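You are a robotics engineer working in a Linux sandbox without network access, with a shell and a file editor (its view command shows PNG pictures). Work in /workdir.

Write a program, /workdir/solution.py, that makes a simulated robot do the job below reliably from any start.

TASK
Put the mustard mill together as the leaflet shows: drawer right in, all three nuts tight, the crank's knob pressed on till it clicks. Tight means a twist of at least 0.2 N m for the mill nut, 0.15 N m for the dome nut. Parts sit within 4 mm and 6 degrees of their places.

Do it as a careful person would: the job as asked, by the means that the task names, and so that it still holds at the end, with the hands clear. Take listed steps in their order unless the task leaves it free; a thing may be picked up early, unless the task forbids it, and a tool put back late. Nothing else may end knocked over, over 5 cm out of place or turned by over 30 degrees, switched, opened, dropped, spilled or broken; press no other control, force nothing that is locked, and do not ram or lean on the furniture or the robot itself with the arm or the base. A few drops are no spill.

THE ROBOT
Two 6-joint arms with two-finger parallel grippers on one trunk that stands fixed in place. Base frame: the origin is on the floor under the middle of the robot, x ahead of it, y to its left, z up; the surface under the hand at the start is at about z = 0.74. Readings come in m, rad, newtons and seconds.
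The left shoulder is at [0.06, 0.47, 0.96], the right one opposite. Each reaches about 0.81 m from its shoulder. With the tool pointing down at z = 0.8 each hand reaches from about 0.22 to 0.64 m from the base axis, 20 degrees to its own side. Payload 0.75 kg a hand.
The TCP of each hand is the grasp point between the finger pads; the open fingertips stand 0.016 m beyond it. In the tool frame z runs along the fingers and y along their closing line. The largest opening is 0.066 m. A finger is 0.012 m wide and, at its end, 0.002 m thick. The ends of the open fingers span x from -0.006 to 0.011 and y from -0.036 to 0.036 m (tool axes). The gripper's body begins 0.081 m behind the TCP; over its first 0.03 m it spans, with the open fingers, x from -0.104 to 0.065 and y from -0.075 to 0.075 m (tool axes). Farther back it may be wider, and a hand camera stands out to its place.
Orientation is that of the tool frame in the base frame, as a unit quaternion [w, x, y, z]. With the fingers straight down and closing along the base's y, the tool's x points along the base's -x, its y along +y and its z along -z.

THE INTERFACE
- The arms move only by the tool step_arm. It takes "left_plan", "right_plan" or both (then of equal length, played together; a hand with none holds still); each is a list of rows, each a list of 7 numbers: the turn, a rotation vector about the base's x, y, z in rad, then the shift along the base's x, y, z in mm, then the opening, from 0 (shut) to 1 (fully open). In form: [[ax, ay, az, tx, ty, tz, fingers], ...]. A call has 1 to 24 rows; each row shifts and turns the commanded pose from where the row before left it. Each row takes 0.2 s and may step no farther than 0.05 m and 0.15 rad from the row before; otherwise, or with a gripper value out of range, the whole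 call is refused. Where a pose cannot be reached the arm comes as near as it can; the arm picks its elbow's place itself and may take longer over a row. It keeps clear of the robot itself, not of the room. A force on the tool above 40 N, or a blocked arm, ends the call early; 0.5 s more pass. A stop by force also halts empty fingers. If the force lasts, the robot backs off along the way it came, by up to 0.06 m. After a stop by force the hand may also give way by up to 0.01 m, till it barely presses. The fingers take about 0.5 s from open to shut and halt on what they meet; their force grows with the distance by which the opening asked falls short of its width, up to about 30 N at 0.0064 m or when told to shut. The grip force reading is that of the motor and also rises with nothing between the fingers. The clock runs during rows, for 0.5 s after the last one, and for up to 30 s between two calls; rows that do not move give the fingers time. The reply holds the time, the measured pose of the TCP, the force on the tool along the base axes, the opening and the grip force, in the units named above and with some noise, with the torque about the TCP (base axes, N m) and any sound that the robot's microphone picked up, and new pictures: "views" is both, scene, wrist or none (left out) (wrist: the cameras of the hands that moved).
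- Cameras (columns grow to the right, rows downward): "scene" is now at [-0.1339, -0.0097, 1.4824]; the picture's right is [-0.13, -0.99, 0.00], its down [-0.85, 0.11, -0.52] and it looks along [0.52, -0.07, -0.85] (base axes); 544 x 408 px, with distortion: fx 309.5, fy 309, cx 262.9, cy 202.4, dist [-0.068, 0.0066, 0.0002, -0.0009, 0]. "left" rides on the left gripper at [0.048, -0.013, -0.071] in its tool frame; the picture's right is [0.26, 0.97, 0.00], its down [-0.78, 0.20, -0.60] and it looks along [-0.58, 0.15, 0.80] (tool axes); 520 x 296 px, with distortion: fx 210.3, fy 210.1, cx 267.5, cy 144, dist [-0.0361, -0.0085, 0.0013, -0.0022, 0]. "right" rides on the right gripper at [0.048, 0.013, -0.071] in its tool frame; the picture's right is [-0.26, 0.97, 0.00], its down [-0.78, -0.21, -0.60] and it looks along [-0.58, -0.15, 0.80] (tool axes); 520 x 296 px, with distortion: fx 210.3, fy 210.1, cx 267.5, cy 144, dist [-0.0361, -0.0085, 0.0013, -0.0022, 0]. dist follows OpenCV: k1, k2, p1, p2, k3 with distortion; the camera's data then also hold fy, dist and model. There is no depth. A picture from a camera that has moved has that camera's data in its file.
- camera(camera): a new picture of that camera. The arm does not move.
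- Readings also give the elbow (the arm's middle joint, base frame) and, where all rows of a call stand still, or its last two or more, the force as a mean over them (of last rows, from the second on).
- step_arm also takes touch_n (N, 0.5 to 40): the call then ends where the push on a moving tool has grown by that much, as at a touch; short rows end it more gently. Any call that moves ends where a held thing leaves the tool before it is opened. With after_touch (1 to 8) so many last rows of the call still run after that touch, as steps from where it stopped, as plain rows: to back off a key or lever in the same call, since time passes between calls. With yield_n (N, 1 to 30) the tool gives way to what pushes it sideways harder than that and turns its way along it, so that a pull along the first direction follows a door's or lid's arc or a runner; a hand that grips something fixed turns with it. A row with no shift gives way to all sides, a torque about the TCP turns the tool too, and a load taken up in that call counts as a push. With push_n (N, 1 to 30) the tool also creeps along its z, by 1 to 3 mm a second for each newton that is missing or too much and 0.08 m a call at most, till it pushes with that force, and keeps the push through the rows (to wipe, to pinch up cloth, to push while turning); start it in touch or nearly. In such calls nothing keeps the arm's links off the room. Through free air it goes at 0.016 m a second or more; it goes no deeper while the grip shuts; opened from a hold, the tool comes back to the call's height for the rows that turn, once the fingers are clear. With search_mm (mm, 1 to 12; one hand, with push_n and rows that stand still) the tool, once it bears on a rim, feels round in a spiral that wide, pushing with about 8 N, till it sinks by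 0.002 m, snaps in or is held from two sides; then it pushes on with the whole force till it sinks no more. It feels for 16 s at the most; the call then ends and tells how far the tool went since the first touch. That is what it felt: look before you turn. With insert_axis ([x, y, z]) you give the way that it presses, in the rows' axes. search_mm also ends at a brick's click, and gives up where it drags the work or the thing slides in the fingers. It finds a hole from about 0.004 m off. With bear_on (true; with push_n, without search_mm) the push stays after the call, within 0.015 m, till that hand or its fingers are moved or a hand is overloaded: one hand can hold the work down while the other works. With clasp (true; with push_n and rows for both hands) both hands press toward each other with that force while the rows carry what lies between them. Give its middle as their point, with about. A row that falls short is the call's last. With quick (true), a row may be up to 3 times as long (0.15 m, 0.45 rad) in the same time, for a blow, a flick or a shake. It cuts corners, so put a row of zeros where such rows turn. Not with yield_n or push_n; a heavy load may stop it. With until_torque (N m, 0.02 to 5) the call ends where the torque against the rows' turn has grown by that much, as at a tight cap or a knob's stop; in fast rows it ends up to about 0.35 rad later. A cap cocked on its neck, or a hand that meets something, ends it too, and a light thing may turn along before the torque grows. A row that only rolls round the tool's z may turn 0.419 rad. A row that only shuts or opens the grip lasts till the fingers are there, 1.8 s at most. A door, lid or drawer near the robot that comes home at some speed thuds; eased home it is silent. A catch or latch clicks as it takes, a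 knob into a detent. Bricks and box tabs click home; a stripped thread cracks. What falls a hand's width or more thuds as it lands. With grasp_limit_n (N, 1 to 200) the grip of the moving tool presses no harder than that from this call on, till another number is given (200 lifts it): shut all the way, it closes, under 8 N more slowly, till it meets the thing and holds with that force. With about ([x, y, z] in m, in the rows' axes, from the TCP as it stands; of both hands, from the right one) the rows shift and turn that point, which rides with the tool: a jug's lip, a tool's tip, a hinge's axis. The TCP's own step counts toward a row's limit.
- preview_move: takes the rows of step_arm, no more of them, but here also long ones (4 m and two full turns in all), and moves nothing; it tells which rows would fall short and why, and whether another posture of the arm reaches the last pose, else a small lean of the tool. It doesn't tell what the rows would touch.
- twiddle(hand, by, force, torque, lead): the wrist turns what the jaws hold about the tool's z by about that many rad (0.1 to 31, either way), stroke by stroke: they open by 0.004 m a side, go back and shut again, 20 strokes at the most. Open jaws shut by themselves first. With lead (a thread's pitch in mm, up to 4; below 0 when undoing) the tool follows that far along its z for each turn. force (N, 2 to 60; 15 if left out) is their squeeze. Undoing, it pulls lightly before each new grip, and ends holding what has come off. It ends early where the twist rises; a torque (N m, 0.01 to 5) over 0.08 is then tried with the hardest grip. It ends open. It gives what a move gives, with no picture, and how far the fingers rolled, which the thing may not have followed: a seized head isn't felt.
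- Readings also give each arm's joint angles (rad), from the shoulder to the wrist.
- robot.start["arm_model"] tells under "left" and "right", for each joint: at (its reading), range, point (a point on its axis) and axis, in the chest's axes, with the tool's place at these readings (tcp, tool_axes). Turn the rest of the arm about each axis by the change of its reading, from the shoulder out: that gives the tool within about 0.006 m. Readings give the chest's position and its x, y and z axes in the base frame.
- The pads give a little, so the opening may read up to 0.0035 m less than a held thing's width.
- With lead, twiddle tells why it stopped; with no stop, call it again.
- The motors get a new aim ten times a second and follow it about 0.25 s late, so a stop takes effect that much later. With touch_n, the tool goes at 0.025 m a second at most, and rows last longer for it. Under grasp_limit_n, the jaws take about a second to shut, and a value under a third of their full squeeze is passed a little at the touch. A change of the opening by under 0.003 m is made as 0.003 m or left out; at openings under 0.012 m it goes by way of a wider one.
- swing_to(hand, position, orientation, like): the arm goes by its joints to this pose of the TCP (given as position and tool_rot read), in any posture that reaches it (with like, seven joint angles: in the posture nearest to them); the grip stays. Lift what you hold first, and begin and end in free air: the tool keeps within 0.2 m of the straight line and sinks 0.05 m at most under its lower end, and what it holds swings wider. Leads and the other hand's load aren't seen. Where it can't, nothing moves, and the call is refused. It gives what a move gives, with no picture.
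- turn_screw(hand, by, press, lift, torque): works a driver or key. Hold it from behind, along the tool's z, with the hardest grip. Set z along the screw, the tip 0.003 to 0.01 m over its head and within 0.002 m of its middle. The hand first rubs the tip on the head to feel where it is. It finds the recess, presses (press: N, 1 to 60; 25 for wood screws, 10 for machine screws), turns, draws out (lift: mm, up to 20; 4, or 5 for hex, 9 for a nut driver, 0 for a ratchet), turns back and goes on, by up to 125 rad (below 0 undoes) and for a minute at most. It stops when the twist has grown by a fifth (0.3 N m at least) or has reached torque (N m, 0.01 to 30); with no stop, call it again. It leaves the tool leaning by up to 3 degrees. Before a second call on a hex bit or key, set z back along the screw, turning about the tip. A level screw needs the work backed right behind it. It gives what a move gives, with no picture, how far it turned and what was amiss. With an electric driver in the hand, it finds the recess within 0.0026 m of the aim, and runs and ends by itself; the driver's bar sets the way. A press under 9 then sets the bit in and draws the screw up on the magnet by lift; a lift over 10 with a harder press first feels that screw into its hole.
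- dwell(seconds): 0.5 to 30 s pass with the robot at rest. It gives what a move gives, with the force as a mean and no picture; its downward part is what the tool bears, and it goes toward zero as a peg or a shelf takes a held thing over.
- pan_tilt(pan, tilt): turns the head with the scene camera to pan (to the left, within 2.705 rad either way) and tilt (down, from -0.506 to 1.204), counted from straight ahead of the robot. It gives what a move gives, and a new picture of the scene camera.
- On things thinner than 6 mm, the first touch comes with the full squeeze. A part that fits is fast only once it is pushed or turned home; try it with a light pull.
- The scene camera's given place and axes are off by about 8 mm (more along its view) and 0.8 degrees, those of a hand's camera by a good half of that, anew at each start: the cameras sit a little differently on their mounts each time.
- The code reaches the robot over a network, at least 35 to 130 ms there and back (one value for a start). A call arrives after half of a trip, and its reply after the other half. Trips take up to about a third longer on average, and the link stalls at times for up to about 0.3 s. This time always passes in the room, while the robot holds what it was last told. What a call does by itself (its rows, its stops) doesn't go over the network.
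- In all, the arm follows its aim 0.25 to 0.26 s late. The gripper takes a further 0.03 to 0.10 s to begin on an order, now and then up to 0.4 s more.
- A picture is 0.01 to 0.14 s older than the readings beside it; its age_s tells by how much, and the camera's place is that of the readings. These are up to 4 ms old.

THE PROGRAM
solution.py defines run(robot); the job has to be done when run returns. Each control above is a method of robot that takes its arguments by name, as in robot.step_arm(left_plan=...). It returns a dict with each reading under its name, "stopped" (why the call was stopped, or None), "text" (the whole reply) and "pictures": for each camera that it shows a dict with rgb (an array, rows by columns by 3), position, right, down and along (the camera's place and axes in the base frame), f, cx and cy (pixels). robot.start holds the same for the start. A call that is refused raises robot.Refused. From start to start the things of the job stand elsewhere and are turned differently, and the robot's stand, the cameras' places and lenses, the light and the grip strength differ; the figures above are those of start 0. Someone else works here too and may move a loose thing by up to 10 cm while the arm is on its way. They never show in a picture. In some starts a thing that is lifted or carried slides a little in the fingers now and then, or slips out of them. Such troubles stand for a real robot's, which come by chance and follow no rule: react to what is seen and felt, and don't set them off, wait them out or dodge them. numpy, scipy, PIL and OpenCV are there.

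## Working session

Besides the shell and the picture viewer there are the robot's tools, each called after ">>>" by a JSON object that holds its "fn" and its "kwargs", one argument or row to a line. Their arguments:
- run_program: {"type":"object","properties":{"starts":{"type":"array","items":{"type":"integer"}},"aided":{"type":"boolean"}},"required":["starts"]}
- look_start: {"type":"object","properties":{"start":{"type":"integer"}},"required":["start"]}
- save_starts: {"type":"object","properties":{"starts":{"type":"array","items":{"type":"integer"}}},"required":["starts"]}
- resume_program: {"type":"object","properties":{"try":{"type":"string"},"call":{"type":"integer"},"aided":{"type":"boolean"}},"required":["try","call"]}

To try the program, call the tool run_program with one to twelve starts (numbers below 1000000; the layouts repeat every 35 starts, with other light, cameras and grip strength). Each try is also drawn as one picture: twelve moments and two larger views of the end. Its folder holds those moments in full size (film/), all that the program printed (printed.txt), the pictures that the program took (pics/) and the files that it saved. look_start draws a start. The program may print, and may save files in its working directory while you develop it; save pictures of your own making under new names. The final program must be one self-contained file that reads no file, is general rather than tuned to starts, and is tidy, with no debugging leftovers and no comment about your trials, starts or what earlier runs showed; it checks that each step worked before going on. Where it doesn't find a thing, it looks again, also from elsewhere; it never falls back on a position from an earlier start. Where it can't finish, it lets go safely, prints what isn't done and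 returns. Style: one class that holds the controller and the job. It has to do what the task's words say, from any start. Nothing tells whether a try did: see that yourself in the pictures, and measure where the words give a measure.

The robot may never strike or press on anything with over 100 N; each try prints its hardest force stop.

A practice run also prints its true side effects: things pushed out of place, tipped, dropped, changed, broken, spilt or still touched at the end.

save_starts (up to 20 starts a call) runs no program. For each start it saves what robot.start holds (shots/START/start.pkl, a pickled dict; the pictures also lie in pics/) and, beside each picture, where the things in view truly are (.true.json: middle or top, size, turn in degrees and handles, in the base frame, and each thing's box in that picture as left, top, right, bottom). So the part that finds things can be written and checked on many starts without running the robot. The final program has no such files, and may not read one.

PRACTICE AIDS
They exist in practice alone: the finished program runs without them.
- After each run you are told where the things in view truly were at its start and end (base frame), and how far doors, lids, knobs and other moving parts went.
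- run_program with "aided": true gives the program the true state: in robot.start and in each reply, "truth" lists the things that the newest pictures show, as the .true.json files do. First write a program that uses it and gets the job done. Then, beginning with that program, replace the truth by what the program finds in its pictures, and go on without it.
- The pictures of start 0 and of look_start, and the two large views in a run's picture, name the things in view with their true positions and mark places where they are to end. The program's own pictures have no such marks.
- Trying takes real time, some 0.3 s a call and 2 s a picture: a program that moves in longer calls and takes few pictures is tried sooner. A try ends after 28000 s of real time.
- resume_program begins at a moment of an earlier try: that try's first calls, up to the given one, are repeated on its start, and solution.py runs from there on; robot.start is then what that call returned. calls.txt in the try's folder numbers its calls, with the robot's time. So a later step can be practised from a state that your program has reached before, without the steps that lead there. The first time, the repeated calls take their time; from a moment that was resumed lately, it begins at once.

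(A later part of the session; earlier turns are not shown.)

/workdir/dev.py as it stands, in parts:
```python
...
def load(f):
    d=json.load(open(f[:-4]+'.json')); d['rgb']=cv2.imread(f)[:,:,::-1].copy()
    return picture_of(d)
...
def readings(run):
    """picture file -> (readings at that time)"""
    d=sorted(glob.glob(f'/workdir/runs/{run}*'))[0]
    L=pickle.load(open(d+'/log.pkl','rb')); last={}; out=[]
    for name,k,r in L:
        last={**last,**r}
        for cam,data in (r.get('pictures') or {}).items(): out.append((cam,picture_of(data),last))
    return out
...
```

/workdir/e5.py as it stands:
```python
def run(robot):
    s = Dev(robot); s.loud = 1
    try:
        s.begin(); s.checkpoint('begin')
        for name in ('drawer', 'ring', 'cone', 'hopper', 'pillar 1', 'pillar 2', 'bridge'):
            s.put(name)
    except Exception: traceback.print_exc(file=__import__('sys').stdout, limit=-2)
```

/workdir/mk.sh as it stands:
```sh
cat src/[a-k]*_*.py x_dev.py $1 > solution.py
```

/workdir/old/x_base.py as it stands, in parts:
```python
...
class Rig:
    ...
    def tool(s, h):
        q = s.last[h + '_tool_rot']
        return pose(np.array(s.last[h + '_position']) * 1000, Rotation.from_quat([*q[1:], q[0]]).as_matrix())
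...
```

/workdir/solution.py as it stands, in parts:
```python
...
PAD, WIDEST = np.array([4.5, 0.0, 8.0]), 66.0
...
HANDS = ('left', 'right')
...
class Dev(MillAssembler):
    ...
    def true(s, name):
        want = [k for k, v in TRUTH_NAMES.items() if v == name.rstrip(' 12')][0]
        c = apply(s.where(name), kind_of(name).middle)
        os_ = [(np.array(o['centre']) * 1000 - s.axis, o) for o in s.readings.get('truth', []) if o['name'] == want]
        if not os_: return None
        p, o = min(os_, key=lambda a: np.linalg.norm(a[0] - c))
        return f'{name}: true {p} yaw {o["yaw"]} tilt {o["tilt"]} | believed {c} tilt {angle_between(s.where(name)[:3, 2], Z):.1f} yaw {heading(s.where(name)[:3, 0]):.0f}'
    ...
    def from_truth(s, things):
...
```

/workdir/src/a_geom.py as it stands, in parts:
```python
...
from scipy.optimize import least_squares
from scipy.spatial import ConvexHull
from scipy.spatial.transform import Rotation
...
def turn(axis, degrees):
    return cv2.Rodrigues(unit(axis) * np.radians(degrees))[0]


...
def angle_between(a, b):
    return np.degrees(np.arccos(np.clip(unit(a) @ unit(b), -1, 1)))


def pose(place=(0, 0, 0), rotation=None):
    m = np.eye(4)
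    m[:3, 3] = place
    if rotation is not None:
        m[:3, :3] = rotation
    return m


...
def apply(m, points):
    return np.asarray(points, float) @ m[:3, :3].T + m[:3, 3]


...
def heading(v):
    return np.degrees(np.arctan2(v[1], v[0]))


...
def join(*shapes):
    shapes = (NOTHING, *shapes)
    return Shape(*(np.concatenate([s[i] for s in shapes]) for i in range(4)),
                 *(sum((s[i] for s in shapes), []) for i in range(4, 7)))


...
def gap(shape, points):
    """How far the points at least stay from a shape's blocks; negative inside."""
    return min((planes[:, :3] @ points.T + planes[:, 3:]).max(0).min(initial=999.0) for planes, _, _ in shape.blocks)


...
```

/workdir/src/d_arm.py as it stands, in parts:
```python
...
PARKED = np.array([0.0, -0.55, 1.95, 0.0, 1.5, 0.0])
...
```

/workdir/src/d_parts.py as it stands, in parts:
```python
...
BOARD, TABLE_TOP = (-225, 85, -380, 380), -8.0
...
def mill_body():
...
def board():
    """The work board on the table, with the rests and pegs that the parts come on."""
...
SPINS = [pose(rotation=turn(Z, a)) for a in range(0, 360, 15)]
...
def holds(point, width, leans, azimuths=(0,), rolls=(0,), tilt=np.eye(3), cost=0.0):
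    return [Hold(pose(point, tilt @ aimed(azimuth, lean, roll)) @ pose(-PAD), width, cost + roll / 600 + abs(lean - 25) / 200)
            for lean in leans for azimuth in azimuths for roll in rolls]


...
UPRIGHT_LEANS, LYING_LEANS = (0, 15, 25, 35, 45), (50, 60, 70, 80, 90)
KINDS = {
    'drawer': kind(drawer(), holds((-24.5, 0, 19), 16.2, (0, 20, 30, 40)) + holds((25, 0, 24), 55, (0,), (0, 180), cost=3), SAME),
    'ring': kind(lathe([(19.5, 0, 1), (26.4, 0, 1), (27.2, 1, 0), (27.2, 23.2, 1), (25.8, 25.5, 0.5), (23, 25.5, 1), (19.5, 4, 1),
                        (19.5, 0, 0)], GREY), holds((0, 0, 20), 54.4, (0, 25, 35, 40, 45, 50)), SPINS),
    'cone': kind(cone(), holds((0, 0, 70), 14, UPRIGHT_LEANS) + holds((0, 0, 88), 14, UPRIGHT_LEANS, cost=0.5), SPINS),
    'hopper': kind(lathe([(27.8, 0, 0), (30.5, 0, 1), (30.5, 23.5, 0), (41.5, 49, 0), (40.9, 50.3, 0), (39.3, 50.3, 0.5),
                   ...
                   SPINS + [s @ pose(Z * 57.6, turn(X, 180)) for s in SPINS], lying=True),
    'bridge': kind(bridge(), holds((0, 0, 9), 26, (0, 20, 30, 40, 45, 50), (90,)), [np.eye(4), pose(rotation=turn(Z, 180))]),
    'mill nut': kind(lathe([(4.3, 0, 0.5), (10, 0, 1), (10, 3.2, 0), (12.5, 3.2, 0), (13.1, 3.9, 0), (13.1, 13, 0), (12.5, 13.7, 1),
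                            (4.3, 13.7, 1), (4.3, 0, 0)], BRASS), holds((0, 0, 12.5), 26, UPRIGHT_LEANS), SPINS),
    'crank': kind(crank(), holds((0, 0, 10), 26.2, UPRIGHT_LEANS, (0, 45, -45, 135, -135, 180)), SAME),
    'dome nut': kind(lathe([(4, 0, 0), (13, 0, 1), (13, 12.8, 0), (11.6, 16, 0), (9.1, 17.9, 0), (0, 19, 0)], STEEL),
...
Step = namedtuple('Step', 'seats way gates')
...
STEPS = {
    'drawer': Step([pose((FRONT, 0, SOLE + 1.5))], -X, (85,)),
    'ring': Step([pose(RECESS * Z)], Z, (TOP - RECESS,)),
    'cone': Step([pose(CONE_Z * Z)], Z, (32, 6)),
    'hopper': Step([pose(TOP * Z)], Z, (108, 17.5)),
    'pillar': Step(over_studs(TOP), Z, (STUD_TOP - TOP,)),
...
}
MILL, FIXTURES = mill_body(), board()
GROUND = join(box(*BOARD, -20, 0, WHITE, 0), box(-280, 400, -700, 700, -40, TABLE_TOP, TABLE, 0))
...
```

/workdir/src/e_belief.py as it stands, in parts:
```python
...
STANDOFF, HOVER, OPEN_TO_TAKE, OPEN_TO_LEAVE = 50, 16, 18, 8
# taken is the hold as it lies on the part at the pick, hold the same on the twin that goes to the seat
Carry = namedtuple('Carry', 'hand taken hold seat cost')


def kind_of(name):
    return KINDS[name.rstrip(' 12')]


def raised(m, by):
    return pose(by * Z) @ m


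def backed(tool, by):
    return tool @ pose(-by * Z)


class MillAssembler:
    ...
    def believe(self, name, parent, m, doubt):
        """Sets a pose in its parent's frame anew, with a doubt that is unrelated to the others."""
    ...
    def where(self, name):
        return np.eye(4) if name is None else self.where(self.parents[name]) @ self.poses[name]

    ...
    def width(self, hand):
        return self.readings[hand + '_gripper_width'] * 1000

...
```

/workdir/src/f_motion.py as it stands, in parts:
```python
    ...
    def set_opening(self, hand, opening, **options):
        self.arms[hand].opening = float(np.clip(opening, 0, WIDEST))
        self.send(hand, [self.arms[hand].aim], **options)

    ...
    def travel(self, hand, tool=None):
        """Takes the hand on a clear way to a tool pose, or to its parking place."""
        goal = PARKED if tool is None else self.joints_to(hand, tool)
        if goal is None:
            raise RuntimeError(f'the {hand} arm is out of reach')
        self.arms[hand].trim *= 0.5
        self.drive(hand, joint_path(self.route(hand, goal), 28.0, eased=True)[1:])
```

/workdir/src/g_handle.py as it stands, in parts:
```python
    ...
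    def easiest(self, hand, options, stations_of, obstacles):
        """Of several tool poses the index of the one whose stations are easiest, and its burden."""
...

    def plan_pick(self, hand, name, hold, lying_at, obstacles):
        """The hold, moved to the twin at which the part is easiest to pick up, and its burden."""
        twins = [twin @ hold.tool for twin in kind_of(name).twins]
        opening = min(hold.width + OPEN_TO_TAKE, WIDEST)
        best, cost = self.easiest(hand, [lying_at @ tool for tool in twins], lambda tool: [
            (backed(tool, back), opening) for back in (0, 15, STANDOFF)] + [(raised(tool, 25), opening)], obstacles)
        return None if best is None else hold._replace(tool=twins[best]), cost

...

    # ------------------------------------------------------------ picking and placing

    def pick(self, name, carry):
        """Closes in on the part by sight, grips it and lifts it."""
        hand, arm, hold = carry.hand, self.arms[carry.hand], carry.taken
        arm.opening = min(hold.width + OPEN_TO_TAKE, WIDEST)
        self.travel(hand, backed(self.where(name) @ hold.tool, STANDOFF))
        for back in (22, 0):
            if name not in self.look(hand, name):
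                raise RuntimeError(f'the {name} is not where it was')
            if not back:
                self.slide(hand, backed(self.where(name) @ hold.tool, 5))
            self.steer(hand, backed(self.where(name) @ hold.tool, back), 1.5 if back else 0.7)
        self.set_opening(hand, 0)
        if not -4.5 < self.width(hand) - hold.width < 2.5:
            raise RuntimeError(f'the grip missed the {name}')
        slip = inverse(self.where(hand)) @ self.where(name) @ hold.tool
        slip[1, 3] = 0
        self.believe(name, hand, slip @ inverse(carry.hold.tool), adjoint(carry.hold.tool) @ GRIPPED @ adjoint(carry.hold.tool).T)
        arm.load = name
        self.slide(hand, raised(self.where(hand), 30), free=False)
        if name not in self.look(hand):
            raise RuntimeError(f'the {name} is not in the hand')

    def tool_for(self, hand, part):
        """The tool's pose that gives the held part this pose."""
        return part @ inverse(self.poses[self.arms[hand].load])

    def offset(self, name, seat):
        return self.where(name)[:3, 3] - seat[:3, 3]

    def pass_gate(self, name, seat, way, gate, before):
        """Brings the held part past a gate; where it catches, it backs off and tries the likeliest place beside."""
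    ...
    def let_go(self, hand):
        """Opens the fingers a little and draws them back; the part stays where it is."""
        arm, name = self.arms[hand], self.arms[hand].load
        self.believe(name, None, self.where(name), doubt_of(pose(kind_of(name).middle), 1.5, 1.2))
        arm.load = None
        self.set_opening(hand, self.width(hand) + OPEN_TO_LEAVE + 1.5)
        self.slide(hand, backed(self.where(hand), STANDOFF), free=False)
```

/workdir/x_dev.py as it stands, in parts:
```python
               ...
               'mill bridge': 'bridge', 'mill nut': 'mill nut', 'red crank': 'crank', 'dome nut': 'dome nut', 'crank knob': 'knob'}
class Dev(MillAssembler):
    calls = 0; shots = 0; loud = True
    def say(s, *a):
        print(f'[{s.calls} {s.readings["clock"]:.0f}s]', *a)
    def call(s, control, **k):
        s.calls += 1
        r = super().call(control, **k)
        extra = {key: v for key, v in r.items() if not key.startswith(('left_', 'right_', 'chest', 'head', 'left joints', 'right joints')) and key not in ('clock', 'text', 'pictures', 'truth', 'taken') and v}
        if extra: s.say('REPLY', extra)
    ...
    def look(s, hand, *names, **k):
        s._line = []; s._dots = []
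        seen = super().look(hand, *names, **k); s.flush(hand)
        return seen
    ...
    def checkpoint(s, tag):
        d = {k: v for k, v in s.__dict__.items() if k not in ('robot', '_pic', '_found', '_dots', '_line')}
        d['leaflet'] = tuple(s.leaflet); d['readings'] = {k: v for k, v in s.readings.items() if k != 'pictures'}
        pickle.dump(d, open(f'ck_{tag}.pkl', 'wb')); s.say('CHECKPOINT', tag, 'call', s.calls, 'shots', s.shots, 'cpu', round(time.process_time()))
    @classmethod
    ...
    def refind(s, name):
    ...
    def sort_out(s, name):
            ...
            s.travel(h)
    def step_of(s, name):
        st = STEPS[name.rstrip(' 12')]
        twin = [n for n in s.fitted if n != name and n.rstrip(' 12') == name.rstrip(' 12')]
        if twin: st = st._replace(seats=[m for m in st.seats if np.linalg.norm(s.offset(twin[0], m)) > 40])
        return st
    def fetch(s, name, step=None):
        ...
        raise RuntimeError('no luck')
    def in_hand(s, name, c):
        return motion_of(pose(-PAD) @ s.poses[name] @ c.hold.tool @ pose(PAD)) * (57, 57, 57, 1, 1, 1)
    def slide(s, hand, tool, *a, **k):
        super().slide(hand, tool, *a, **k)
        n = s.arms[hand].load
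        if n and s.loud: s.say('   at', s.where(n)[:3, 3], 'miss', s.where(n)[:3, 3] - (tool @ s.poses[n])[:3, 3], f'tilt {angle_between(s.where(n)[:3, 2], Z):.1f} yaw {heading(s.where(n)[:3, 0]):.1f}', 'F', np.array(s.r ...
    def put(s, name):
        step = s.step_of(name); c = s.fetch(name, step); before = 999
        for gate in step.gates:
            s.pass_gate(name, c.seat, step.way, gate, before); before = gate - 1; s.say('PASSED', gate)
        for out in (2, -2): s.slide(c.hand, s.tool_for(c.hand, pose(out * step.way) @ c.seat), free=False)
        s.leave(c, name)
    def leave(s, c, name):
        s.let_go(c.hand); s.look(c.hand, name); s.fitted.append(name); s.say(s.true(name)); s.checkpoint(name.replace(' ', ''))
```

```bash
cd /workdir && python3 - <<'EOF'
p='src/d_parts.py'; t=open(p).read()
t=t.replace("""holds((0, 0, 9), 26, (0, 20, 30, 40, 45, 50), (90,)), [""","""holds((0, 0, 10), 26, (0, 20, 30, 40, 45, 50), (90,))
                   + holds((0, -27, 10), 26, (0, 20, 30, 40, 45, 50), (90,), cost=2), [""")
t=t.replace("""holds((0, 0, 10), 26.2, UPRIGHT_LEANS""","""holds((0, 0, 11.5), 26.2, UPRIGHT_LEANS""")
t=t.replace("""MILL, FIXTURES = mill_body(), board()""","""CONE_STAND = Step([pose((-60, -150, 4))], Z, (6,))
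MILL, FIXTURES = mill_body(), board()""")
open(p,'w').write(t)
p='src/e_belief.py'; t=open(p).read()
t=t.replace("Carry = namedtuple('Carry', 'hand taken hold seat cost')","Carry = namedtuple('Carry', 'cost name hand taken hold seat step')")
t=t.replace("""def kind_of(name):
    return KINDS[name.rstrip(' 12')]
""","""def sort_of(name):
    return name.rstrip(' 12')


def kind_of(name):
    return KINDS[sort_of(name)]
""")
open(p,'w').write(t)

p='src/g_handle.py'; t=open(p).read()
a=t.index("    def plan_pick"); b=t.index("    # ------------------------------------------------------------ picking")
t=t[:a]+'''    def takings(self, name, lying_at, obstacles, among=None):
        """For each (hand, number of the hold) that can pick the part up: the burden, and the hold as it lies on the part."""
        kind_, found = kind_of(name), {}
        for hand, number in itertools.product(HANDS, range(len(kind_.holds))) if among is None else among:
            hold = kind_.holds[number]
            twins, opening = [twin @ hold.tool for twin in kind_.twins], min(hold.width + OPEN_TO_TAKE, WIDEST)
            best, cost = self.easiest(hand, [lying_at @ tool for tool in twins], lambda tool: [
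                (backed(tool, back), opening) for back in (0, 15, STANDOFF)] + [(raised(tool, 25), opening)], obstacles)
            if best is not None:
                found[hand, number] = cost + hold.cost, hold._replace(tool=twins[best])
        return found

    def placings(self, name, step, obstacles, among=None):
        """For each (hand, number of the hold) that can bring the part to one of the step's seats: the burden, and the seat."""
        kind_, found, far = kind_of(name), {}, step.gates[0] + HOVER
        seats = [seat @ twin for seat in step.seats for twin in kind_.twins[:len(SPINS)]]
        lane = [pose(out * step.way) for out in np.linspace(far, 0, int(far / 25) + 1, endpoint=False)]
        for hand, number in itertools.product(HANDS, range(len(kind_.holds))) if among is None else among:
            hold = kind_.holds[number]
            opening = min(hold.width + OPEN_TO_LEAVE, WIDEST)
            best, cost = self.easiest(hand, [seat @ hold.tool for seat in seats], lambda tool: [
                (backed(tool, back), opening) for back in (0, 15, 30, STANDOFF)] + [(out @ tool, hold.width) for out in lane], obstacles)
            if best is not None:
                found[hand, number] = cost, seats[best]
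        return found

    def best_carry(self, name, takings, placings, step):
        carries = [Carry(takings[key][0] + cost, name, key[0], takings[key][1], kind_of(name).holds[key[1]], seat, step)
                   for key, (cost, seat) in placings.items() if key in takings]
        return min(carries, key=lambda carry: carry.cost, default=None)

    def free_places(self, name, obstacles):
        """Steps that set a part down on the board where it is in nothing's way; those in reach of both hands first."""
        kind_, (solids, points) = kind_of(name), obstacles
        spots = np.array(list(itertools.product(range(BOARD[0] + 30, BOARD[1] - 30, 30), range(-300, 301, 30), [0])))
        room = cKDTree(points * (1, 1, 0)).query(spots)[0]
        if 'drawer' not in [name, *self.fitted]:
            room[np.abs(spots[:, 1]) < 120] = 0
        sideways = np.abs(spots[:, 1] + self.where('base')[1, 3] * -1)
        steps = [CONE_STAND] * (name == 'cone')
        for i in np.argsort(sideways / 4 + spots[:, 0] / 8 - np.minimum(room, 70)):
            for yaw in range(0, 360 // len(kind_.twins), 30):
                seat = pose(spots[i], turn(Z, yaw)) @ kind_.rests[0]
                part = apply(seat, kind_.skin)
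                if room[i] > 25 and gap(solids, part) > 8 and (part[:, 0] > BOARD[0]).all() and (
                        cKDTree(part[::5]).query(points[::3], distance_upper_bound=15)[0] > 15).all():
                    yield from steps + [Step([seat], Z, (0,))]
                    steps = []

    def plan_aside(self, name, takings, onward, obstacles):
        """The best carry to a free place from which one of the onward holds can take the part, or None."""
        options = []
        for step in itertools.islice(self.free_places(name, obstacles), 150):
            further = self.takings(name, step.seats[0], obstacles, onward)
            carry = further and self.best_carry(name, takings, self.placings(name, step, obstacles, takings), step)
            if carry:
                options.append((carry.cost + min(cost + onward[key][0] for key, (cost, _) in further.items()), carry))
            if len(options) == 6 or options and step is CONE_STAND:
                break
        return min(options, key=lambda option: option[0], default=(0, None))[1]

    def step_for(self, name):
        """The part's step, less the seat that its like has taken."""
        step = STEPS[sort_of(name)]
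        taken = [self.where(other)[:3, 3] for other in self.fitted if other != name and sort_of(other) == sort_of(name)]
        return step._replace(seats=[seat for seat in step.seats if all(np.linalg.norm(seat[:3, 3] - at) > 40 for at in taken)])

    def plan(self, name):
        """The next carry: of the part to its seat, or else to where it can be held better, or else of what is in its way."""
        step, place = self.step_for(name), self.where(name)
        loose = sorted(self.parts - {name, *self.fitted}, key=lambda other: min(
            np.linalg.norm(self.offset(other, m)) for m in (place, pose(step.gates[0] * step.way) @ step.seats[0])))
        for without in [[]] + [[other] for other in loose[:4]] + [loose[:2], loose[:4]]:
            obstacles = self.obstacles(but=[name, *without])
            takings, placings = self.takings(name, place, obstacles), self.placings(name, step, obstacles)
            carry = takings and placings and (self.best_carry(name, takings, placings, step)
                                              or self.plan_aside(name, takings, placings, obstacles))
            if carry and not without:
                return carry
            for other in without if carry else []:
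                obstacles = self.obstacles(but=[other])
                onward = self.placings(other, self.step_for(other), obstacles)
                carry = self.plan_aside(other, self.takings(other, self.where(other), obstacles), onward, obstacles)
                if carry:
                    return carry
        raise RuntimeError(f'no hand can bring the {name} to its place')

'''+t[b:]
t=t.replace('''    def pick(self, name, carry):
        """Closes in on the part by sight, grips it and lifts it."""
        hand, arm, hold = carry.hand, self.arms[carry.hand], carry.taken''','''    def pick(self, carry):
        """Closes in on the part by sight, grips it and lifts it."""
        name, hand, arm, hold = carry.name, carry.hand, self.arms[carry.hand], carry.taken''')
t=t.replace("spots[:, 1] + self.where('base')[1, 3] * -1","spots[:, 1] - self.where('base')[1, 3]")
open(p,'w').write(t)
p='src/a_geom.py'; t=open(p).read()
t=t.replace("import ConvexHull","import ConvexHull, cKDTree")
open(p,'w').write(t)
EOF
sh mk.sh e5.py
cat > t_plan.py <<'EOF'
import sys,pickle,time
exec(open('/workdir/solution.py').read())
class R: pass
for k in map(int,sys.argv[1:]):
    r=R(); r.start=pickle.load(open(f'shots/{k}/start.pkl','rb'))
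    import glob,json
    f=glob.glob(f'shots/{k}/pics/*scene.true.json')[0]; T=json.load(open(f)); T=T if isinstance(T,list) else T['things']
    s=Dev(r); s.from_truth(T); out=[]; t0=time.time()
    for n in s.guesses:  # the guess that clears the board best
        s.poses[n]=max(s.guesses[n],key=lambda g:apply(g,kind_of(n).skin)[:,2].min())
    for name in ('drawer', 'ring', 'cone', 'hopper', 'pillar 1', 'pillar 2', 'bridge','mill nut 1','mill nut 2','crank','dome nut','knob'):
        if name not in s.parts: out.append(name[:4]+':??'); continue
        for i in range(4):
            try: c=s.plan(name)
            except RuntimeError: out.append(name+':NONE'); m=s.step_for(name).seats[0]; break
            m=c.seat; fin=c.name==name and c.step.gates==STEPS[sort_of(name)].gates
            out.append(f'{c.name[:2]}:{c.hand[0]}{c.cost:.0f}/{angle_between(c.hold.tool[:3,2],-Z):.0f}'+('' if fin else f'>({m[0,3]:.0f},{m[1,3]:.0f})'))
            s.believe(c.name,None,m,np.eye(6))
            if fin: break
        if name=='crank': m=STEPS['crank'].seats[6]
        s.believe(name,None,m,np.eye(6)); s.fitted.append(name)
    print(k,s.axis[:2],' '.join(out),f'{time.time()-t0:.0f}s',flush=True)
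EOF
(python3 t_plan.py 0 2 4 6 8 11 14 16 20 26 > /tmp/a.txt 2>&1 & python3 t_plan.py 1 3 5 7 10 12 21 29 30 32 > /tmp/b.txt 2>&1; wait; cat /tmp/a.txt /tmp/b.txt)
```

```text
0 [510. -67.] co:r0/0>(-60,-150) dr:r1/20 ri:r4/35 co:r0/25 ho:l1/39 pi:r2/15 pi:r4/70>(-195,60) pi:l2/45 br:l7/50 mi:r4/0 mi:r5/45 cr:l4/45 do:r5/25 kn:r2/90 8s
2 [ 510. -117.] dr:r1/20 ri:r4/35 co:r0/15 ho:r1/39 pi:r2/15 pi:r1/25>(-195,120) pi:l4/50 br:l4/0>(-195,120) br:r6/0 mi:r3/0 mi:r4/15 cr:r2/45 do:r4/15 kn:r2/90 9s
4 [560. -17.] co:r0/15>(-60,-150) dr:l2/40 ri:r4/50 co:r1/45 ho:l1/39 pi:r2/45 pi:r1/25>(-195,60) pi:l3/45 br:l8/50 mi:r5/25 mi:r6/45 cr:l5/45 do:r5/45 kn:r2/90 6s
6 [ 460. -117.] co:r0/0>(-60,-150) dr:r1/20 ri:r4/50 co:r0/15 ho:l1/39 pi:r6/80 pi:r0/15>(-195,120) pi:l2/45 br:l4/50 mi:r3/0 mi:r4/0 cr:l2/45 do:r3/0 kn:r2/80 12s
8 [560. -17.] dr:l2/40 ri:r4/50 co:r1/45 ho:l1/39 pi:r2/45 pi:r1/35>(-195,30) pi:l3/45 br:l8/50 mi:r5/25 mi:r6/45 cr:l3/45 do:r5/45 kn:r2/90 5s
11 [ 510. -117.] ri:r1/25>(-75,180) dr:l1/0>(-179,157) dr:r1/20 ri:r4/35 co:r0/15 ho:l1/25>(-165,120) ho:r1/29 pi:r2/35 pi:r0/15>(-195,120) pi:l4/50 br:l4/0>(-195,120) br:r6/0 mi:r3/0 mi:r4/15 cr:l4/0>(-195,158) cr:r3/15 do:r4/15 kn:r2/90 14s
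14 [560. -17.] dr:l1/0>(-188,106) dr:r2/30 ri:r4/50 co:r1/45 ho:l1/39 pi:r2/45 pi:r1/25>(-195,60) pi:l3/45 br:l8/50 mi:r5/45 mi:r6/45 cr:l7/45 do:r5/45 kn:r4/50 6s
16 [ 510. -167.] dr:l1/0>(-192,180) dr:r1/20 ri:r4/35 co:r0/15 ho:l1/25>(-165,180) ho:r1/29 pi:r2/15 pi:r1/35>(-195,180) pi:l4/60 br:l4/0>(-195,180) br:r5/0 mi:r3/0 mi:r4/15 cr:r8/45 do:r4/0 kn:r2/80 11s
20 [ 410. -167.] ri:r1/0>(-135,-180) dr:r2/20 ri:r4/35 co:r0/0 ho:r1/29 pi:r2/0 pi:r2/0 br:r3/40 mi:r3/0 mi:r3/0 cr:l4/45 do:r3/0 kn:r3/50 14s
26 [560. -67.] dr:l1/0>(-188,106) dr:r1/20 ri:r4/35 co:r1/35 ho:l1/25>(-165,60) ho:r1/29 pi:r2/35 pi:r1/25>(-195,120) pi:l4/60 bridge:NONE mi:r4/15 mi:r5/45 cr:l5/0>(-195,128) cr:r4/35 do:r5/45 kn:r4/90 14s
1 [560. -17.] co:r0/15>(-60,-150) dr:l2/40 ri:r4/50 co:r1/45 ho:l1/39 pi:r3/45 pi:r1/35>(-195,30) pi:l3/45 br:l8/50 mi:r6/35 mi:r6/45 cr:l5/45 do:r5/45 kn:r2/90 6s
3 [510. -67.] dr:l2/0>(-188,106) dr:r1/20 ri:r4/35 co:r0/25 ho:l1/39 pi:r2/15 pi:r1/25>(-195,90) pi:l2/45 br:l7/50 mi:r4/0 mi:r5/45 crank:NONE do:r5/25 kn:r2/60 14s
5 [560. -17.] dr:r2/30 ri:r4/50 co:r1/45 ho:l1/39 pi:r2/45 pi:r1/35>(-195,30) pi:l3/45 br:l8/50 mi:r5/25 mi:r6/45 cr:l5/45 do:r5/45 kn:r2/90 5s
7 [510. -17.] ri:r1/25>(-195,-120) dr:l2/20 ri:r4/45 co:r1/25 ho:l1/29 pi:r2/25 pi:r1/15>(-195,30) pi:l2/35 br:l3/45 mi:r4/15 mi:r5/45 cr:l5/35 do:r5/45 kn:r2/90 11s
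10 [560. -17.] ri:r1/25>(-195,-150) dr:l2/40 ri:r4/50 co:r1/45 ho:l1/39 pi:r2/45 pi:r0/15>(-195,0) pi:l3/45 br:l8/50 mi:r5/25 mi:r6/45 cr:l2/45 do:r5/45 kn:r2/90 8s
12 [ 510. -117.] dr:r4/0 ri:r3/35 co:r0/15 ho:l1/25>(-165,120) ho:r1/29 pi:r2/15 pi:r1/25>(-195,120) pi:l4/50 br:l4/0>(-195,120) br:r6/0 mi:r3/0 mi:r4/15 cr:l4/0>(-195,112) cr:r3/15 do:r4/15 kn:r2/90 12s
21 [560. -17.] ri:r1/0>(-195,-150) dr:l1/0>(-188,106) dr:r2/30 ri:r4/50 co:r1/45 ho:l1/39 pillar 1:NONE pi:r3/45 br:l8/50 mi:r6/25 mi:r6/45 cr:l4/45 do:r5/45 kn:r3/90 11s
29 [560. -67.] dr:l2/30>(-188,106) dr:r1/20 ri:r4/50 co:r1/35 ho:l1/25>(-165,60) ho:r1/29 pi:r2/35 pi:r1/25>(-195,120) pi:l4/60 bridge:NONE mi:r5/15 mi:r5/45 cr:l4/0>(-195,128) cr:r4/35 do:r5/45 kn:r1/25 14s
30 [560. -17.] ri:r1/0>(-195,-180) co:r0/15>(-60,-150) dr:l2/40 ri:r4/50 co:r1/45 ho:l1/39 pi:r3/45 pi:r2/45>(-195,60) pi:l3/45 br:l8/50 mi:r5/25 mi:r6/45 cr:l2/45 do:r5/45 kn:r2/90 9s
32 [460. -17.] dr:l2/20 ri:r4/35 co:r0/25 ho:l1/29 pi:r2/45 pi:r0/15>(-195,30) pi:l2/25 br:l2/40 mi:r4/0 mi:r5/35 cr:l3/25 do:r5/25 kn:r2/90 11s
```

```bash
cd /workdir && python3 - <<'EOF'
p='x_dev.py'; t=open(p).read()
t=t.replace("""        print(f'[{s.calls} {s.readings["clock"]:.0f}s]', *a)""","""        print(f'[{s.calls} {s.readings["clock"]:.0f}s]', *a, file=LOG, flush=True)""")
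t=t.replace("class Dev(","LOG = open('log.txt', 'w')\nclass Dev(")
a=t.index("    def step_of"); b=t.index("    def in_hand")
t=t[:a]+'''    def fetch(s, name):
        for attempt in range(6):
            s.sort_out(name)
            t = time.process_time(); c = s.plan(name); step = c.step
            T = c.seat @ c.hold.tool; P = s.where(c.name) @ c.taken.tool
            s.say('PLAN', c.name, c.hand, c.seat[:3, 3], f'cost {c.cost:.1f} pick az {heading(P[:3, 2]):.0f} lean {angle_between(P[:3, 2], -Z):.0f} place az {heading(T[:3, 2]):.0f} lean {angle_between(T[:3, 2], -Z):.0f}', f'{time.process_time() - t:.1f}s')
            for h in HANDS:
                if h != c.hand and np.abs(s.arms[h].joints - PARKED).max() > .2: s.travel(h)
            try:
                s.pick(c)
                s.say('width', s.width(c.hand), 'in hand', s.in_hand(c.name, c))
                s.travel(c.hand, s.tool_for(c.hand, pose((step.gates[0] + HOVER) * step.way) @ c.seat))
                s.look(c.hand); s.say('in hand', s.in_hand(c.name, c))
                if c.name == name and step.gates == STEPS[sort_of(name)].gates: return c
                s.down(c); s.let_go(c.hand); s.look(c.hand, c.name); s.say('ASIDE', s.true(c.name))
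            except RuntimeError as e:
                s.say('TROUBLE', e); a = s.arms[c.hand]
                if a.load: s.believe(c.name, None, s.where(c.name), np.eye(6)); a.load = None
                s.set_opening(c.hand, min(66, c.hold.width + 18)); s.slide(c.hand, backed(s.where(c.hand), 30), free=False); s.refind(c.name)
        raise RuntimeError('no luck')
'''+t[b:]
a=t.index("    def put("); b=t.index("    def leave")
t=t[:a]+'''    def down(s, c):
        before = 999
        for gate in c.step.gates:
            if gate: s.pass_gate(c.name, c.seat, c.step.way, gate, before); before = gate - 1; s.say('PASSED', gate)
        for out in (3, -2): s.slide(c.hand, s.tool_for(c.hand, pose(out * c.step.way) @ c.seat), free=False)
    def put(s, name):
        c = s.fetch(name); s.down(c); s.leave(c, name)
'''+t[b:]
t=t.replace("s.say('CHECKPOINT', tag, 'call', s.calls,","print(tag, s.calls, end='; '); s.say('CHECKPOINT', tag, 'call', s.calls,")
open(p,'w').write(t)
EOF
sh mk.sh e5.py
```

```text
(no output)
```

>>> {"fn": "run_program", "kwargs": {
  "starts": [4,8,32],
  "aided": true
}}

```text
start 4: the program ran to its end; ended at 401 s after 291 calls; force stops 0; side effects: none; picture: runs/019_start4/film.png
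truly, at the start (base frame, m): mill drawer middle [0.414, 0.133, 0.766], turned -90.0 degrees; grinding ring middle [0.376, -0.18, 0.761], turned -64.0 degrees; grinding cone middle [0.371, -0.066, 0.809], turned -7.0 degrees; brass hopper middle [0.599, 0.148, 0.773], turned -94.0 degrees; black pillar middle [0.616, -0.249, 0.777], turned -176.0 degrees; black pillar middle [0.6, -0.172, 0.777], turned -165.0 degrees; mill bridge middle [0.51, 0.273, 0.76], turned -90.0 degrees; red crank middle [0.36, 0.263, 0.761], turned -117.0 degrees; mill nut middle [0.51, -0.252, 0.755], turned -90.0 degrees; mill nut middle [0.542, -0.369, 0.755], turned -83.0 degrees; dome nut middle [0.459, -0.244, 0.757], turned -10.0 degrees; crank knob middle [0.373, -0.282, 0.761], turned -84.0 degrees; mill work board middle [0.49, -0.017, 0.752], turned -90.0 degrees; mill body middle [0.532, -0.017, 0.821], turned -90.0 degrees
truly, at the end (base frame, m): mill drawer middle [0.536, -0.017, 0.778], turned -91.0 degrees; grinding ring middle [0.561, -0.017, 0.82], turned -76.0 degrees; grinding cone middle [0.561, -0.016, 0.86], turned -108.0 degrees; brass hopper middle [0.562, -0.018, 0.84], turned -77.0 degrees; black pillar middle [0.56, -0.07, 0.844], turned -150.0 degrees; black pillar middle [0.561, 0.037, 0.844], turned -60.0 degrees; mill bridge middle [0.56, -0.017, 0.878], turned -91.0 degrees; red crank middle [0.36, 0.263, 0.761], turned -117.0 degrees; mill nut middle [0.51, -0.252, 0.755], turned -90.0 degrees; mill nut middle [0.542, -0.369, 0.755], turned -83.0 degrees; dome nut middle [0.459, -0.244, 0.757], turned -10.0 degrees; crank knob middle [0.373, -0.283, 0.761], turned -84.0 degrees; mill body middle [0.532, -0.017, 0.821], turned -90.0 degrees; mill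 work board middle [0.49, -0.017, 0.752], turned -90.0 degrees; mustard mill leaflet middle [0.802, -0.038, 0.873], turned -88.0 degrees
begin 16; drawer 73; ring 114; cone 146; hopper 184; pillar1 210; pillar2 254; bridge 291;

start 8: the program ran to its end; ended at 192 s after 143 calls; force stops 0; side effects: mill ring is still touched; mill body is still touched; picture: runs/019_start8/film.png
truly, at the start (base frame, m): mill drawer middle [0.414, 0.133, 0.766], turned -90.0 degrees; grinding ring middle [0.374, -0.082, 0.761], turned 99.0 degrees; grinding cone middle [0.441, -0.307, 0.809], turned -81.0 degrees; brass hopper middle [0.594, 0.197, 0.773], turned 169.0 degrees; black pillar middle [0.597, -0.29, 0.777], turned -102.0 degrees; black pillar middle [0.617, -0.135, 0.777], turned -1.0 degrees; mill bridge middle [0.51, 0.273, 0.76], turned -90.0 degrees; red crank middle [0.411, 0.315, 0.766], turned -33.0 degrees; mill nut middle [0.486, -0.137, 0.755], turned -36.0 degrees; mill nut middle [0.498, -0.297, 0.755], turned 147.0 degrees; dome nut middle [0.378, -0.266, 0.757], turned 154.0 degrees; crank knob middle [0.47, -0.364, 0.761], turned 60.0 degrees; mill work board middle [0.49, -0.017, 0.752], turned -90.0 degrees; mill body middle [0.532, -0.017, 0.821], turned -90.0 degrees
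truly, at the end (base frame, m): mill drawer middle [0.536, -0.018, 0.778], turned -89.0 degrees; grinding ring middle [0.558, -0.015, 0.833], turned 119.0 degrees; grinding cone middle [0.441, -0.307, 0.809], turned -81.0 degrees; brass hopper middle [0.594, 0.197, 0.773], turned 169.0 degrees; black pillar middle [0.597, -0.29, 0.777], turned -102.0 degrees; black pillar middle [0.617, -0.135, 0.777], turned -1.0 degrees; mill bridge middle [0.51, 0.273, 0.76], turned -90.0 degrees; red crank middle [0.412, 0.315, 0.766], turned -33.0 degrees; mill nut middle [0.486, -0.137, 0.755], turned -36.0 degrees; mill nut middle [0.498, -0.297, 0.755], turned 147.0 degrees; dome nut middle [0.378, -0.266, 0.757], turned 154.0 degrees; crank knob middle [0.471, -0.363, 0.761], turned 60.0 degrees; mill body middle [0.532, -0.017, 0.821], turned -90.0 degrees; mill work board middle [0.49, -0.017, 0.752], turned -90.0 degrees; mustard mill leaflet middle [0.773, 0.056, 0.873], turned -86.0 degrees
begin 16; drawer 43; Traceback (most recent call last):
  File "solution.py", line 1341, in down
    if gate: s.pass_gate(c.name, c.seat, c.step.way, gate, before); before = gate - 1; s.say('PASSED', gate)
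             ~~~~~~~~~~~^^^^^^^^^^^^^^^^^^^^^^^^^^^^^^^^^^^^^^^^^^
  File "solution.py", line 1181, in pass_gate
    raise RuntimeError(f'the {name} does not go in')
RuntimeError: the ring does not go in

start 32: the program ran to its end; ended at 319 s after 207 calls; force stops 0; side effects: mill hopper is still touched; picture: runs/019_start32/film.png
truly, at the start (base frame, m): mill drawer middle [0.314, 0.133, 0.766], turned -90.0 degrees; grinding ring middle [0.285, 0.029, 0.761], turned -179.0 degrees; grinding cone middle [0.433, -0.187, 0.809], turned 125.0 degrees; brass hopper middle [0.482, 0.2, 0.773], turned -5.0 degrees; black pillar middle [0.529, -0.215, 0.777], turned 72.0 degrees; black pillar middle [0.5, -0.298, 0.777], turned -58.0 degrees; mill bridge middle [0.41, 0.273, 0.76], turned -90.0 degrees; red crank middle [0.324, 0.277, 0.766], turned -146.0 degrees; mill nut middle [0.379, -0.227, 0.755], turned 80.0 degrees; mill nut middle [0.469, -0.337, 0.755], turned -172.0 degrees; dome nut middle [0.284, -0.255, 0.757], turned -109.0 degrees; crank knob middle [0.345, -0.366, 0.761], turned 104.0 degrees; mill body middle [0.432, -0.017, 0.821], turned -90.0 degrees; mill work board middle [0.39, -0.017, 0.752], turned -90.0 degrees; mustard mill leaflet middle [0.699, -0.065, 0.873], turned -101.0 degrees
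truly, at the end (base frame, m): mill drawer middle [0.436, -0.018, 0.778], turned -90.0 degrees; grinding ring middle [0.461, -0.017, 0.82], turned 63.0 degrees; grinding cone middle [0.459, -0.017, 0.86], turned -151.0 degrees; brass hopper middle [0.461, -0.032, 0.971], turned -57.0 degrees; black pillar middle [0.529, -0.215, 0.777], turned 72.0 degrees; black pillar middle [0.5, -0.298, 0.777], turned -58.0 degrees; mill bridge middle [0.41, 0.273, 0.76], turned -90.0 degrees; red crank middle [0.324, 0.277, 0.766], turned -146.0 degrees; mill nut middle [0.379, -0.227, 0.755], turned 80.0 degrees; mill nut middle [0.469, -0.337, 0.755], turned -172.0 degrees; dome nut middle [0.284, -0.255, 0.757], turned -109.0 degrees; crank knob middle [0.345, -0.364, 0.761], turned 105.0 degrees; mill body middle [0.432, -0.017, 0.821], turned -90.0 degrees; mill work board middle [0.39, -0.017, 0.752], turned -90.0 degrees; mustard mill leaflet middle [0.699, -0.065, 0.873], turned -101.0 degrees
begin 16; drawer 40; ring 66; cone 96; Traceback (most recent call last):
  File "solution.py", line 1341, in down
    if gate: s.pass_gate(c.name, c.seat, c.step.way, gate, before); before = gate - 1; s.say('PASSED', gate)
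             ~~~~~~~~~~~^^^^^^^^^^^^^^^^^^^^^^^^^^^^^^^^^^^^^^^^^^
  File "solution.py", line 1181, in pass_gate
    raise RuntimeError(f'the {name} does not go in')
RuntimeError: the hopper does not go in
```

```bash
cd /workdir; grep -v "look" runs/019_start4/log.txt | cut -c1-150 | sed 's/  */ /g' | awk 'NR>0' | grep -v " at " ; grep -c " at " runs/019_start4/log.txt; sed -n '/PLAN ring/,$p' runs/019_start8/log.txt | sed 's/  */ /g' | cut -c1-150 | head -40;  sed -n '/PLAN hopper/,$p' runs/019_start32/log.txt | sed 's/  */ /g' | cut -c1-150 | head -24
```

```text
[16 40s] CHECKPOINT begin call 16 shots 4 cpu 2
[16 40s] PLAN cone right [ -60. -150. 4.] cost 0.3 pick az 68 lean 15 place az 45 lean 15 0.4s
[26 53s] width 13.2 in hand [-0.2 0.8 -0.1 0.1 -0.2 -0.6]
[28 57s] in hand [-0.2 0.9 -0.1 0.1 -0.2 -0.8]
[39 66s] PASSED 6
[44 72s] ASIDE cone: true [ -61. -150. 63.] yaw -31.0 tilt 0 | believed [ -61.6 -151.8 65.2] tilt 0.3 yaw 45
[44 72s] PLAN drawer left [-50.4 0. 9.5] cost 2.2 pick az 0 lean 40 place az 0 lean 40 0.1s
[60 95s] width 16.8 in hand [ 0.2 0.6 0.4 0.1 0.2 -0.9]
[63 103s] in hand [ 0. -0.6 0.4 0.3 0.2 -1.3]
[68 108s] PASSED 85
[73 116s] drawer: true [-24. 0. 30.] yaw -91.0 tilt 0 | believed [-24.7 -0.2 29.7] tilt 2.7 yaw -1
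[73 116s] CHECKPOINT drawer call 73 shots 20 cpu 7
[73 116s] PLAN ring right [ 0. 0. 56.3] cost 3.8 pick az 26 lean 50 place az 15 lean 50 0.3s
[90 142s] width 53.6 in hand [-0.4 1.3 -0.2 1.6 0. 0.1]
[92 146s] in hand [-0.5 1.5 0. 1.7 0.1 -0.2]
[109 161s] PASSED 7.900000000000006
[114 166s] ring: true [ 0. 1. 72.] yaw -75.0 tilt 0 | believed [ 0.5 1. 70. ] tilt 0.4 yaw 15
[114 166s] CHECKPOINT ring call 114 shots 31 cpu 10
[114 166s] PLAN cone right [ 0. 0. 50.3] cost 1.1 pick az 90 lean 45 place az 15 lean 45 0.2s
[128 189s] width 13.2 in hand [-0.1 0.1 -0.5 -2.3 -0.1 1.1]
[131 197s] in hand [-0.1 0.2 -0.4 -2.5 -0.2 1.4]
[136 201s] PASSED 32
[141 205s] PASSED 6
[146 210s] cone: true [ 1. 1. 112.] yaw -108.0 tilt 0 | believed [ 1.2 0.6 112.2] tilt 0.6 yaw 15
[146 210s] CHECKPOINT cone call 146 shots 40 cpu 13
[146 210s] PLAN hopper left [ 0. 0. 64.2] cost 1.1 pick az -72 lean 39 place az -53 lean 39 0.2s
[161 234s] width 2.7 in hand [-2.3 0.4 1.3 -0.2 -0.5 -0.4]
[163 239s] in hand [-2.2 -1.1 1.1 -1.1 -0.6 0.1]
[168 244s] PASSED 108
[179 257s] PASSED 17.5
[184 262s] hopper: true [ 2. -1. 92.] yaw -77.0 tilt 0 | believed [ 1.2 -1. 91.1] tilt 0.4 yaw -0
[184 262s] CHECKPOINT hopper call 184 shots 51 cpu 17
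[184 262s] PLAN pillar 1 right [ 0. -55. 64.2] cost 2.5 pick az 64 lean 45 place az 90 lean 45 0.8s
[198 283s] width 17.2 in hand [-0.4 -0.1 1. -1. -0.1 -0.5]
[200 287s] in hand [-0.4 -0.1 0.9 -1.2 -0.1 -0.6]
[205 291s] PASSED 81.10000000000001
[210 299s] pillar 1: true [ 0. -53. 96.] yaw -150.0 tilt 0 | believed [ -0. -53.5 93.7] tilt 1.6 yaw 90
[210 299s] CHECKPOINT pillar1 call 210 shots 58 cpu 19
[210 299s] PLAN pillar 2 right [-195. 30. 0.] cost 0.6 pick az 30 lean 25 place az 90 lean 25 1.2s
[219 311s] width 17.0 in hand [-0.8 -0.1 0.1 1.2 0. -0.2]
[222 318s] in hand [-0.8 -0.1 0.1 1.1 0. -0.2]
[227 324s] ASIDE pillar 2: true [-193. 28. 29.] yaw -105.0 tilt 0 | believed [-194.4 28.3 25.7] tilt 0.5 yaw 90
[227 324s] PLAN pillar 2 left [ 0. 55. 64.2] cost 2.4 pick az -120 lean 45 place az -75 lean 45 0.5s
[242 347s] width 16.8 in hand [-0.5 -0.7 0.3 -0.9 0. -1.4]
[244 351s] in hand [-0.5 -0.3 0.4 -0.9 0. -1.1]
[249 356s] PASSED 81.10000000000001
[254 363s] pillar 2: true [ 1. 54. 96.] yaw -60.0 tilt 0 | believed [ 0.9 53.2 93.6] tilt 0.4 yaw -75
[254 363s] CHECKPOINT pillar2 call 254 shots 70 cpu 23
[254 363s] PLAN bridge left [ 0. 0. 121.8] cost 8.0 pick az -90 lean 50 place az -90 lean 50 0.1s
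[269 378s] width 25.6 in hand [ 0.3 -0.4 0.6 -1.1 -0. -1.6]
[271 384s] in hand [ 0.2 -0.2 0.5 -1. 0. -1.8]
[276 388s] PASSED 51
[281 391s] PASSED 28.5
[286 396s] PASSED 23.5
[291 401s] bridge: true [ 0. 0. 130.] yaw -91.0 tilt 0 | believed [ -0.3 -0.5 128.4] tilt 0.5 yaw 179
[291 401s] CHECKPOINT bridge call 291 shots 81 cpu 26
79
[43 79s] PLAN ring right [ 0. 0. 56.3] cost 3.9 pick az 69 lean 50 place az 15 lean 50 0.3s
[48 95s] look r right 0.80/150 0.2mm 0.2d; mill 0.68/201 2.0mm 0.5d; ring! 0.27/187 3.9mm 4.1d
[48 95s] TROUBLE the ring is not where it was
[54 106s] refind ring moved 70 97.0 0
[54 106s] PLAN ring right [ 0. 0. 56.3] cost 4.2 pick az -8 lean 50 place az 15 lean 50 0.4s
[57 114s] look r right 0.89/150 0.1mm 0.1d; mill 0.65/300 1.1mm 0.8d; ring 0.74/186 2.8mm 1.4d
[62 119s] look r right 0.89/150 0.1mm 0.1d; mill 0.65/264 1.2mm 0.4d; ring 0.65/204 0.6mm 0.2d
[68 125s] at [-177.5 1.6 23.2] miss [-1.5 -3.3 -5. ] tilt 2.2 yaw -8.4 F [ 5.1 11.9 -8.5]
[69 125s] look r ring 0.73/193 0.8mm 0.4d; mill 0.74/238 1.5mm 0.6d
[69 125s] width 52.900000000000006 in hand [ 0.1 0. 0.5 -0.4 -0. -0.2]
[71 129s] look r ring 0.64/193 0.1mm 0.3d; mill 0.62/220 0.9mm 0.5d
[71 129s] in hand [ 0.2 0.1 0.3 -0.3 -0. -0.3]
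[72 129s] look r ring 0.63/193 0.1mm 0.1d; mill 0.62/221 0.3mm 0.2d
[73 130s] at [-0.8 0.2 71.5] miss [-0.8 0.2 0.3] tilt 0.1 yaw 14.8 F [-0.1 2.2 2.4]
[74 130s] look r ring 0.62/193 0.2mm 0.2d; mill 0.65/191 0.4mm 0.1d
[75 132s] at [-1. 0.3 65.3] miss [-1. 0.3 -1.9] tilt 0.3 yaw 15.0 F [-2.6 -0.5 4. ]
[76 133s] at [ 0.2 1.7 63.8] miss [0.2 1.7 5.6] tilt 0.3 yaw 15.5 F [-11.6 -11.6 6.1]
[77 134s] at [-1.8 -0.5 69.4] miss [-1.8 -0.5 -3.8] tilt 0.3 yaw 15.7 F [ 9.5 14.9 -10.1]
[78 134s] look r ring 0.62/194 0.1mm 0.1d; mill 0.64/175 0.3mm 0.1d
[79 135s] at [-1.7 -0.5 71.3] miss [-1.2 -0. 0.1] tilt 0.2 yaw 15.4 F [-10.8 -12.3 0.6]
[80 135s] look r ring 0.62/194 0.1mm 0.0d; mill 0.61/188 0.3mm 0.0d
[81 136s] at [ 0.7 1.9 70.4] miss [1.2 2.4 3.2] tilt 0.8 yaw 15.3 F [-6.7 -7.9 4. ]
[82 138s] at [ 0. 1.5 63.3] miss [0.5 2. 5.1] tilt 0.5 yaw 15.6 F [-0.1 2.6 6.5]
[83 139s] at [-2.7 -1. 64. ] miss [-2.2 -0.5 -9.2] tilt 1.2 yaw 15.4 F [-0.9 0.9 -9.8]
[84 139s] look r ring 0.54/194 1.4mm 0.4d; mill 0.79/124 0.7mm 0.3d
[85 140s] at [-3.2 -0.1 65.8] miss [-3.2 0.9 -5.4] tilt 0.9 yaw 15.7 F [11.2 16.3 -8.1]
[86 140s] look r ring 0.57/197 0.3mm 1.7d; mill 0.70/164 0.4mm 0.2d
[87 142s] at [-2.7 0.8 68.7] miss [-2.7 1.8 1.5] tilt 0.2 yaw 15.0 F [-13.7 -12.2 0.3]
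[88 144s] at [ 0.1 3.2 64.9] miss [0.1 4.2 6.7] tilt 0.5 yaw 15.3 F [-12.9 -11. 4.4]
[89 145s] at [-2. 1.7 67.6] miss [-2. 2.7 -5.6] tilt 0.2 yaw 15.6 F [ 11.8 18.5 -10.3]
[90 145s] look r ring 0.59/197 0.6mm 1.0d; mill 0.63/170 0.8mm 0.1d
[91 146s] at [-0.6 1.6 72.9] miss [-0.6 2.6 1.7] tilt 0.4 yaw 15.2 F [-4.1 -1.1 -6.9]
[92 146s] look r ring 0.61/197 0.5mm 0.3d; mill 0.60/196 0.5mm 0.2d
[93 147s] at [-0.4 2.7 68.9] miss [-0.4 3.7 1.7] tilt 1.2 yaw 15.8 F [-0.3 4.4 2.1]
[94 149s] at [-0.4 2.2 65.1] miss [-0.4 3.2 6.9] tilt 0.8 yaw 15.2 F [-7.4 -3.1 5.1]
[95 150s] at [-2.9 0.1 66.2] miss [-2.9 1.1 -7. ] tilt 0.6 yaw 15.2 F [ -0.7 5.8 -10.4]
[96 150s] look r ring 0.63/199 0.1mm 0.2d; mill 0.63/165 0.3mm 0.3d
[97 151s] at [-3.4 -0.3 66.2] miss [-3.4 0.7 -5. ] tilt 0.9 yaw 15.0 F [ 0.8 7. -9.5]
[98 151s] look r ring 0.63/199 0.1mm 0.2d; mill 0.77/158 0.8mm 0.3d
[99 153s] at [-2.2 1.3 69.7] miss [-2.2 2.3 2.5] tilt 0.3 yaw 14.6 F [-3.3 0.9 -4.2]
[96 142s] PLAN hopper left [ 0. 0. 64.2] cost 0.6 pick az 23 lean 29 place az -32 lean 29 0.4s
[100 154s] look l left 0.88/142 0.1mm 0.1d; mill 0.81/75 0.9mm 0.3d; hopper 0.69/181 2.7mm 0.9d
[105 159s] look l left 0.93/142 0.1mm 0.1d; hopper 0.63/231 1.0mm 1.0d
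[112 169s] at [ 18.2 216. 19.6] miss [-0.1 3.5 -5.5] tilt 2.4 yaw 55.6 F [-0.9 -0.5 -6.2]
[113 169s] look l hopper! 0.31/188 8.1mm 8.0d; mill 0.81/92 1.1mm 0.4d
[113 169s] TROUBLE the hopper is not in the hand
[118 178s] refind hopper moved 20 -4.0 0
[118 178s] PLAN hopper left [ 0. 0. 64.2] cost 0.6 pick az 24 lean 29 place az -32 lean 29 0.4s
[120 184s] look l left 0.92/142 0.2mm 0.1d; mill 0.79/75 1.3mm 0.2d; hopper 0.74/182 2.9mm 0.9d
[125 189s] look l left 0.92/142 0.2mm 0.1d; hopper 0.65/222 0.7mm 1.1d
[132 197s] at [ 15.6 211.4 20.7] miss [-5.7 -5.2 -6.4] tilt 2.4 yaw 55.4 F [-0.7 -0.8 -8.5]
[133 197s] look l hopper 0.67/204 2.8mm 1.3d; mill 0.74/49 0.4mm 0.1d
[133 197s] width 2.3 in hand [-0.9 0.1 0.5 0.7 -0.6 2.4]
[135 202s] look l hopper 0.65/202 0.7mm 0.4d; mill 0.84/69 1.8mm 0.2d
[135 202s] in hand [-0.8 0.5 0.5 0.6 -0.9 2.3]
[136 202s] look l hopper 0.64/203 0.3mm 0.1d; mill 0.83/69 0.4mm 0.1d
[137 204s] at [ 0.7 -17.5 197.2] miss [ 0.7 -17.5 18. ] tilt 2.0 yaw -0.8 F [ 13.4 -19.8 2.4]
[138 204s] look l hopper 0.65/201 0.2mm 0.1d; mill 0.79/68 0.3mm 0.1d
[139 207s] at [ -1.8 -17.9 193.6] miss [ -1.8 -17.9 18.4] tilt 2.3 yaw -1.3 F [ 13.1 -19.4 2.5]
[140 210s] at [ -2.2 -18.2 183.8] miss [ -2.2 -18.2 17.6] tilt 2.3 yaw -1.4 F [ 10.7 -16.1 0.7]
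[141 212s] at [ -2.8 -18. 199. ] miss [ -2.8 -18. 17.8] tilt 2.3 yaw -1.1 F [ 13.7 -20.7 3. ]
[142 212s] look l hopper 0.64/202 0.1mm 0.0d; mill 0.84/62 0.5mm 0.1d
[143 214s] at [ -0.8 -17.4 197. ] miss [ -0.8 -17.4 17.8] tilt 2.4 yaw -1.1 F [ 11.4 -19. 1.8]
[144 214s] look l hopper 0.66/201 0.2mm 0.1d; mill 0.85/68 0.3mm 0.1d
```

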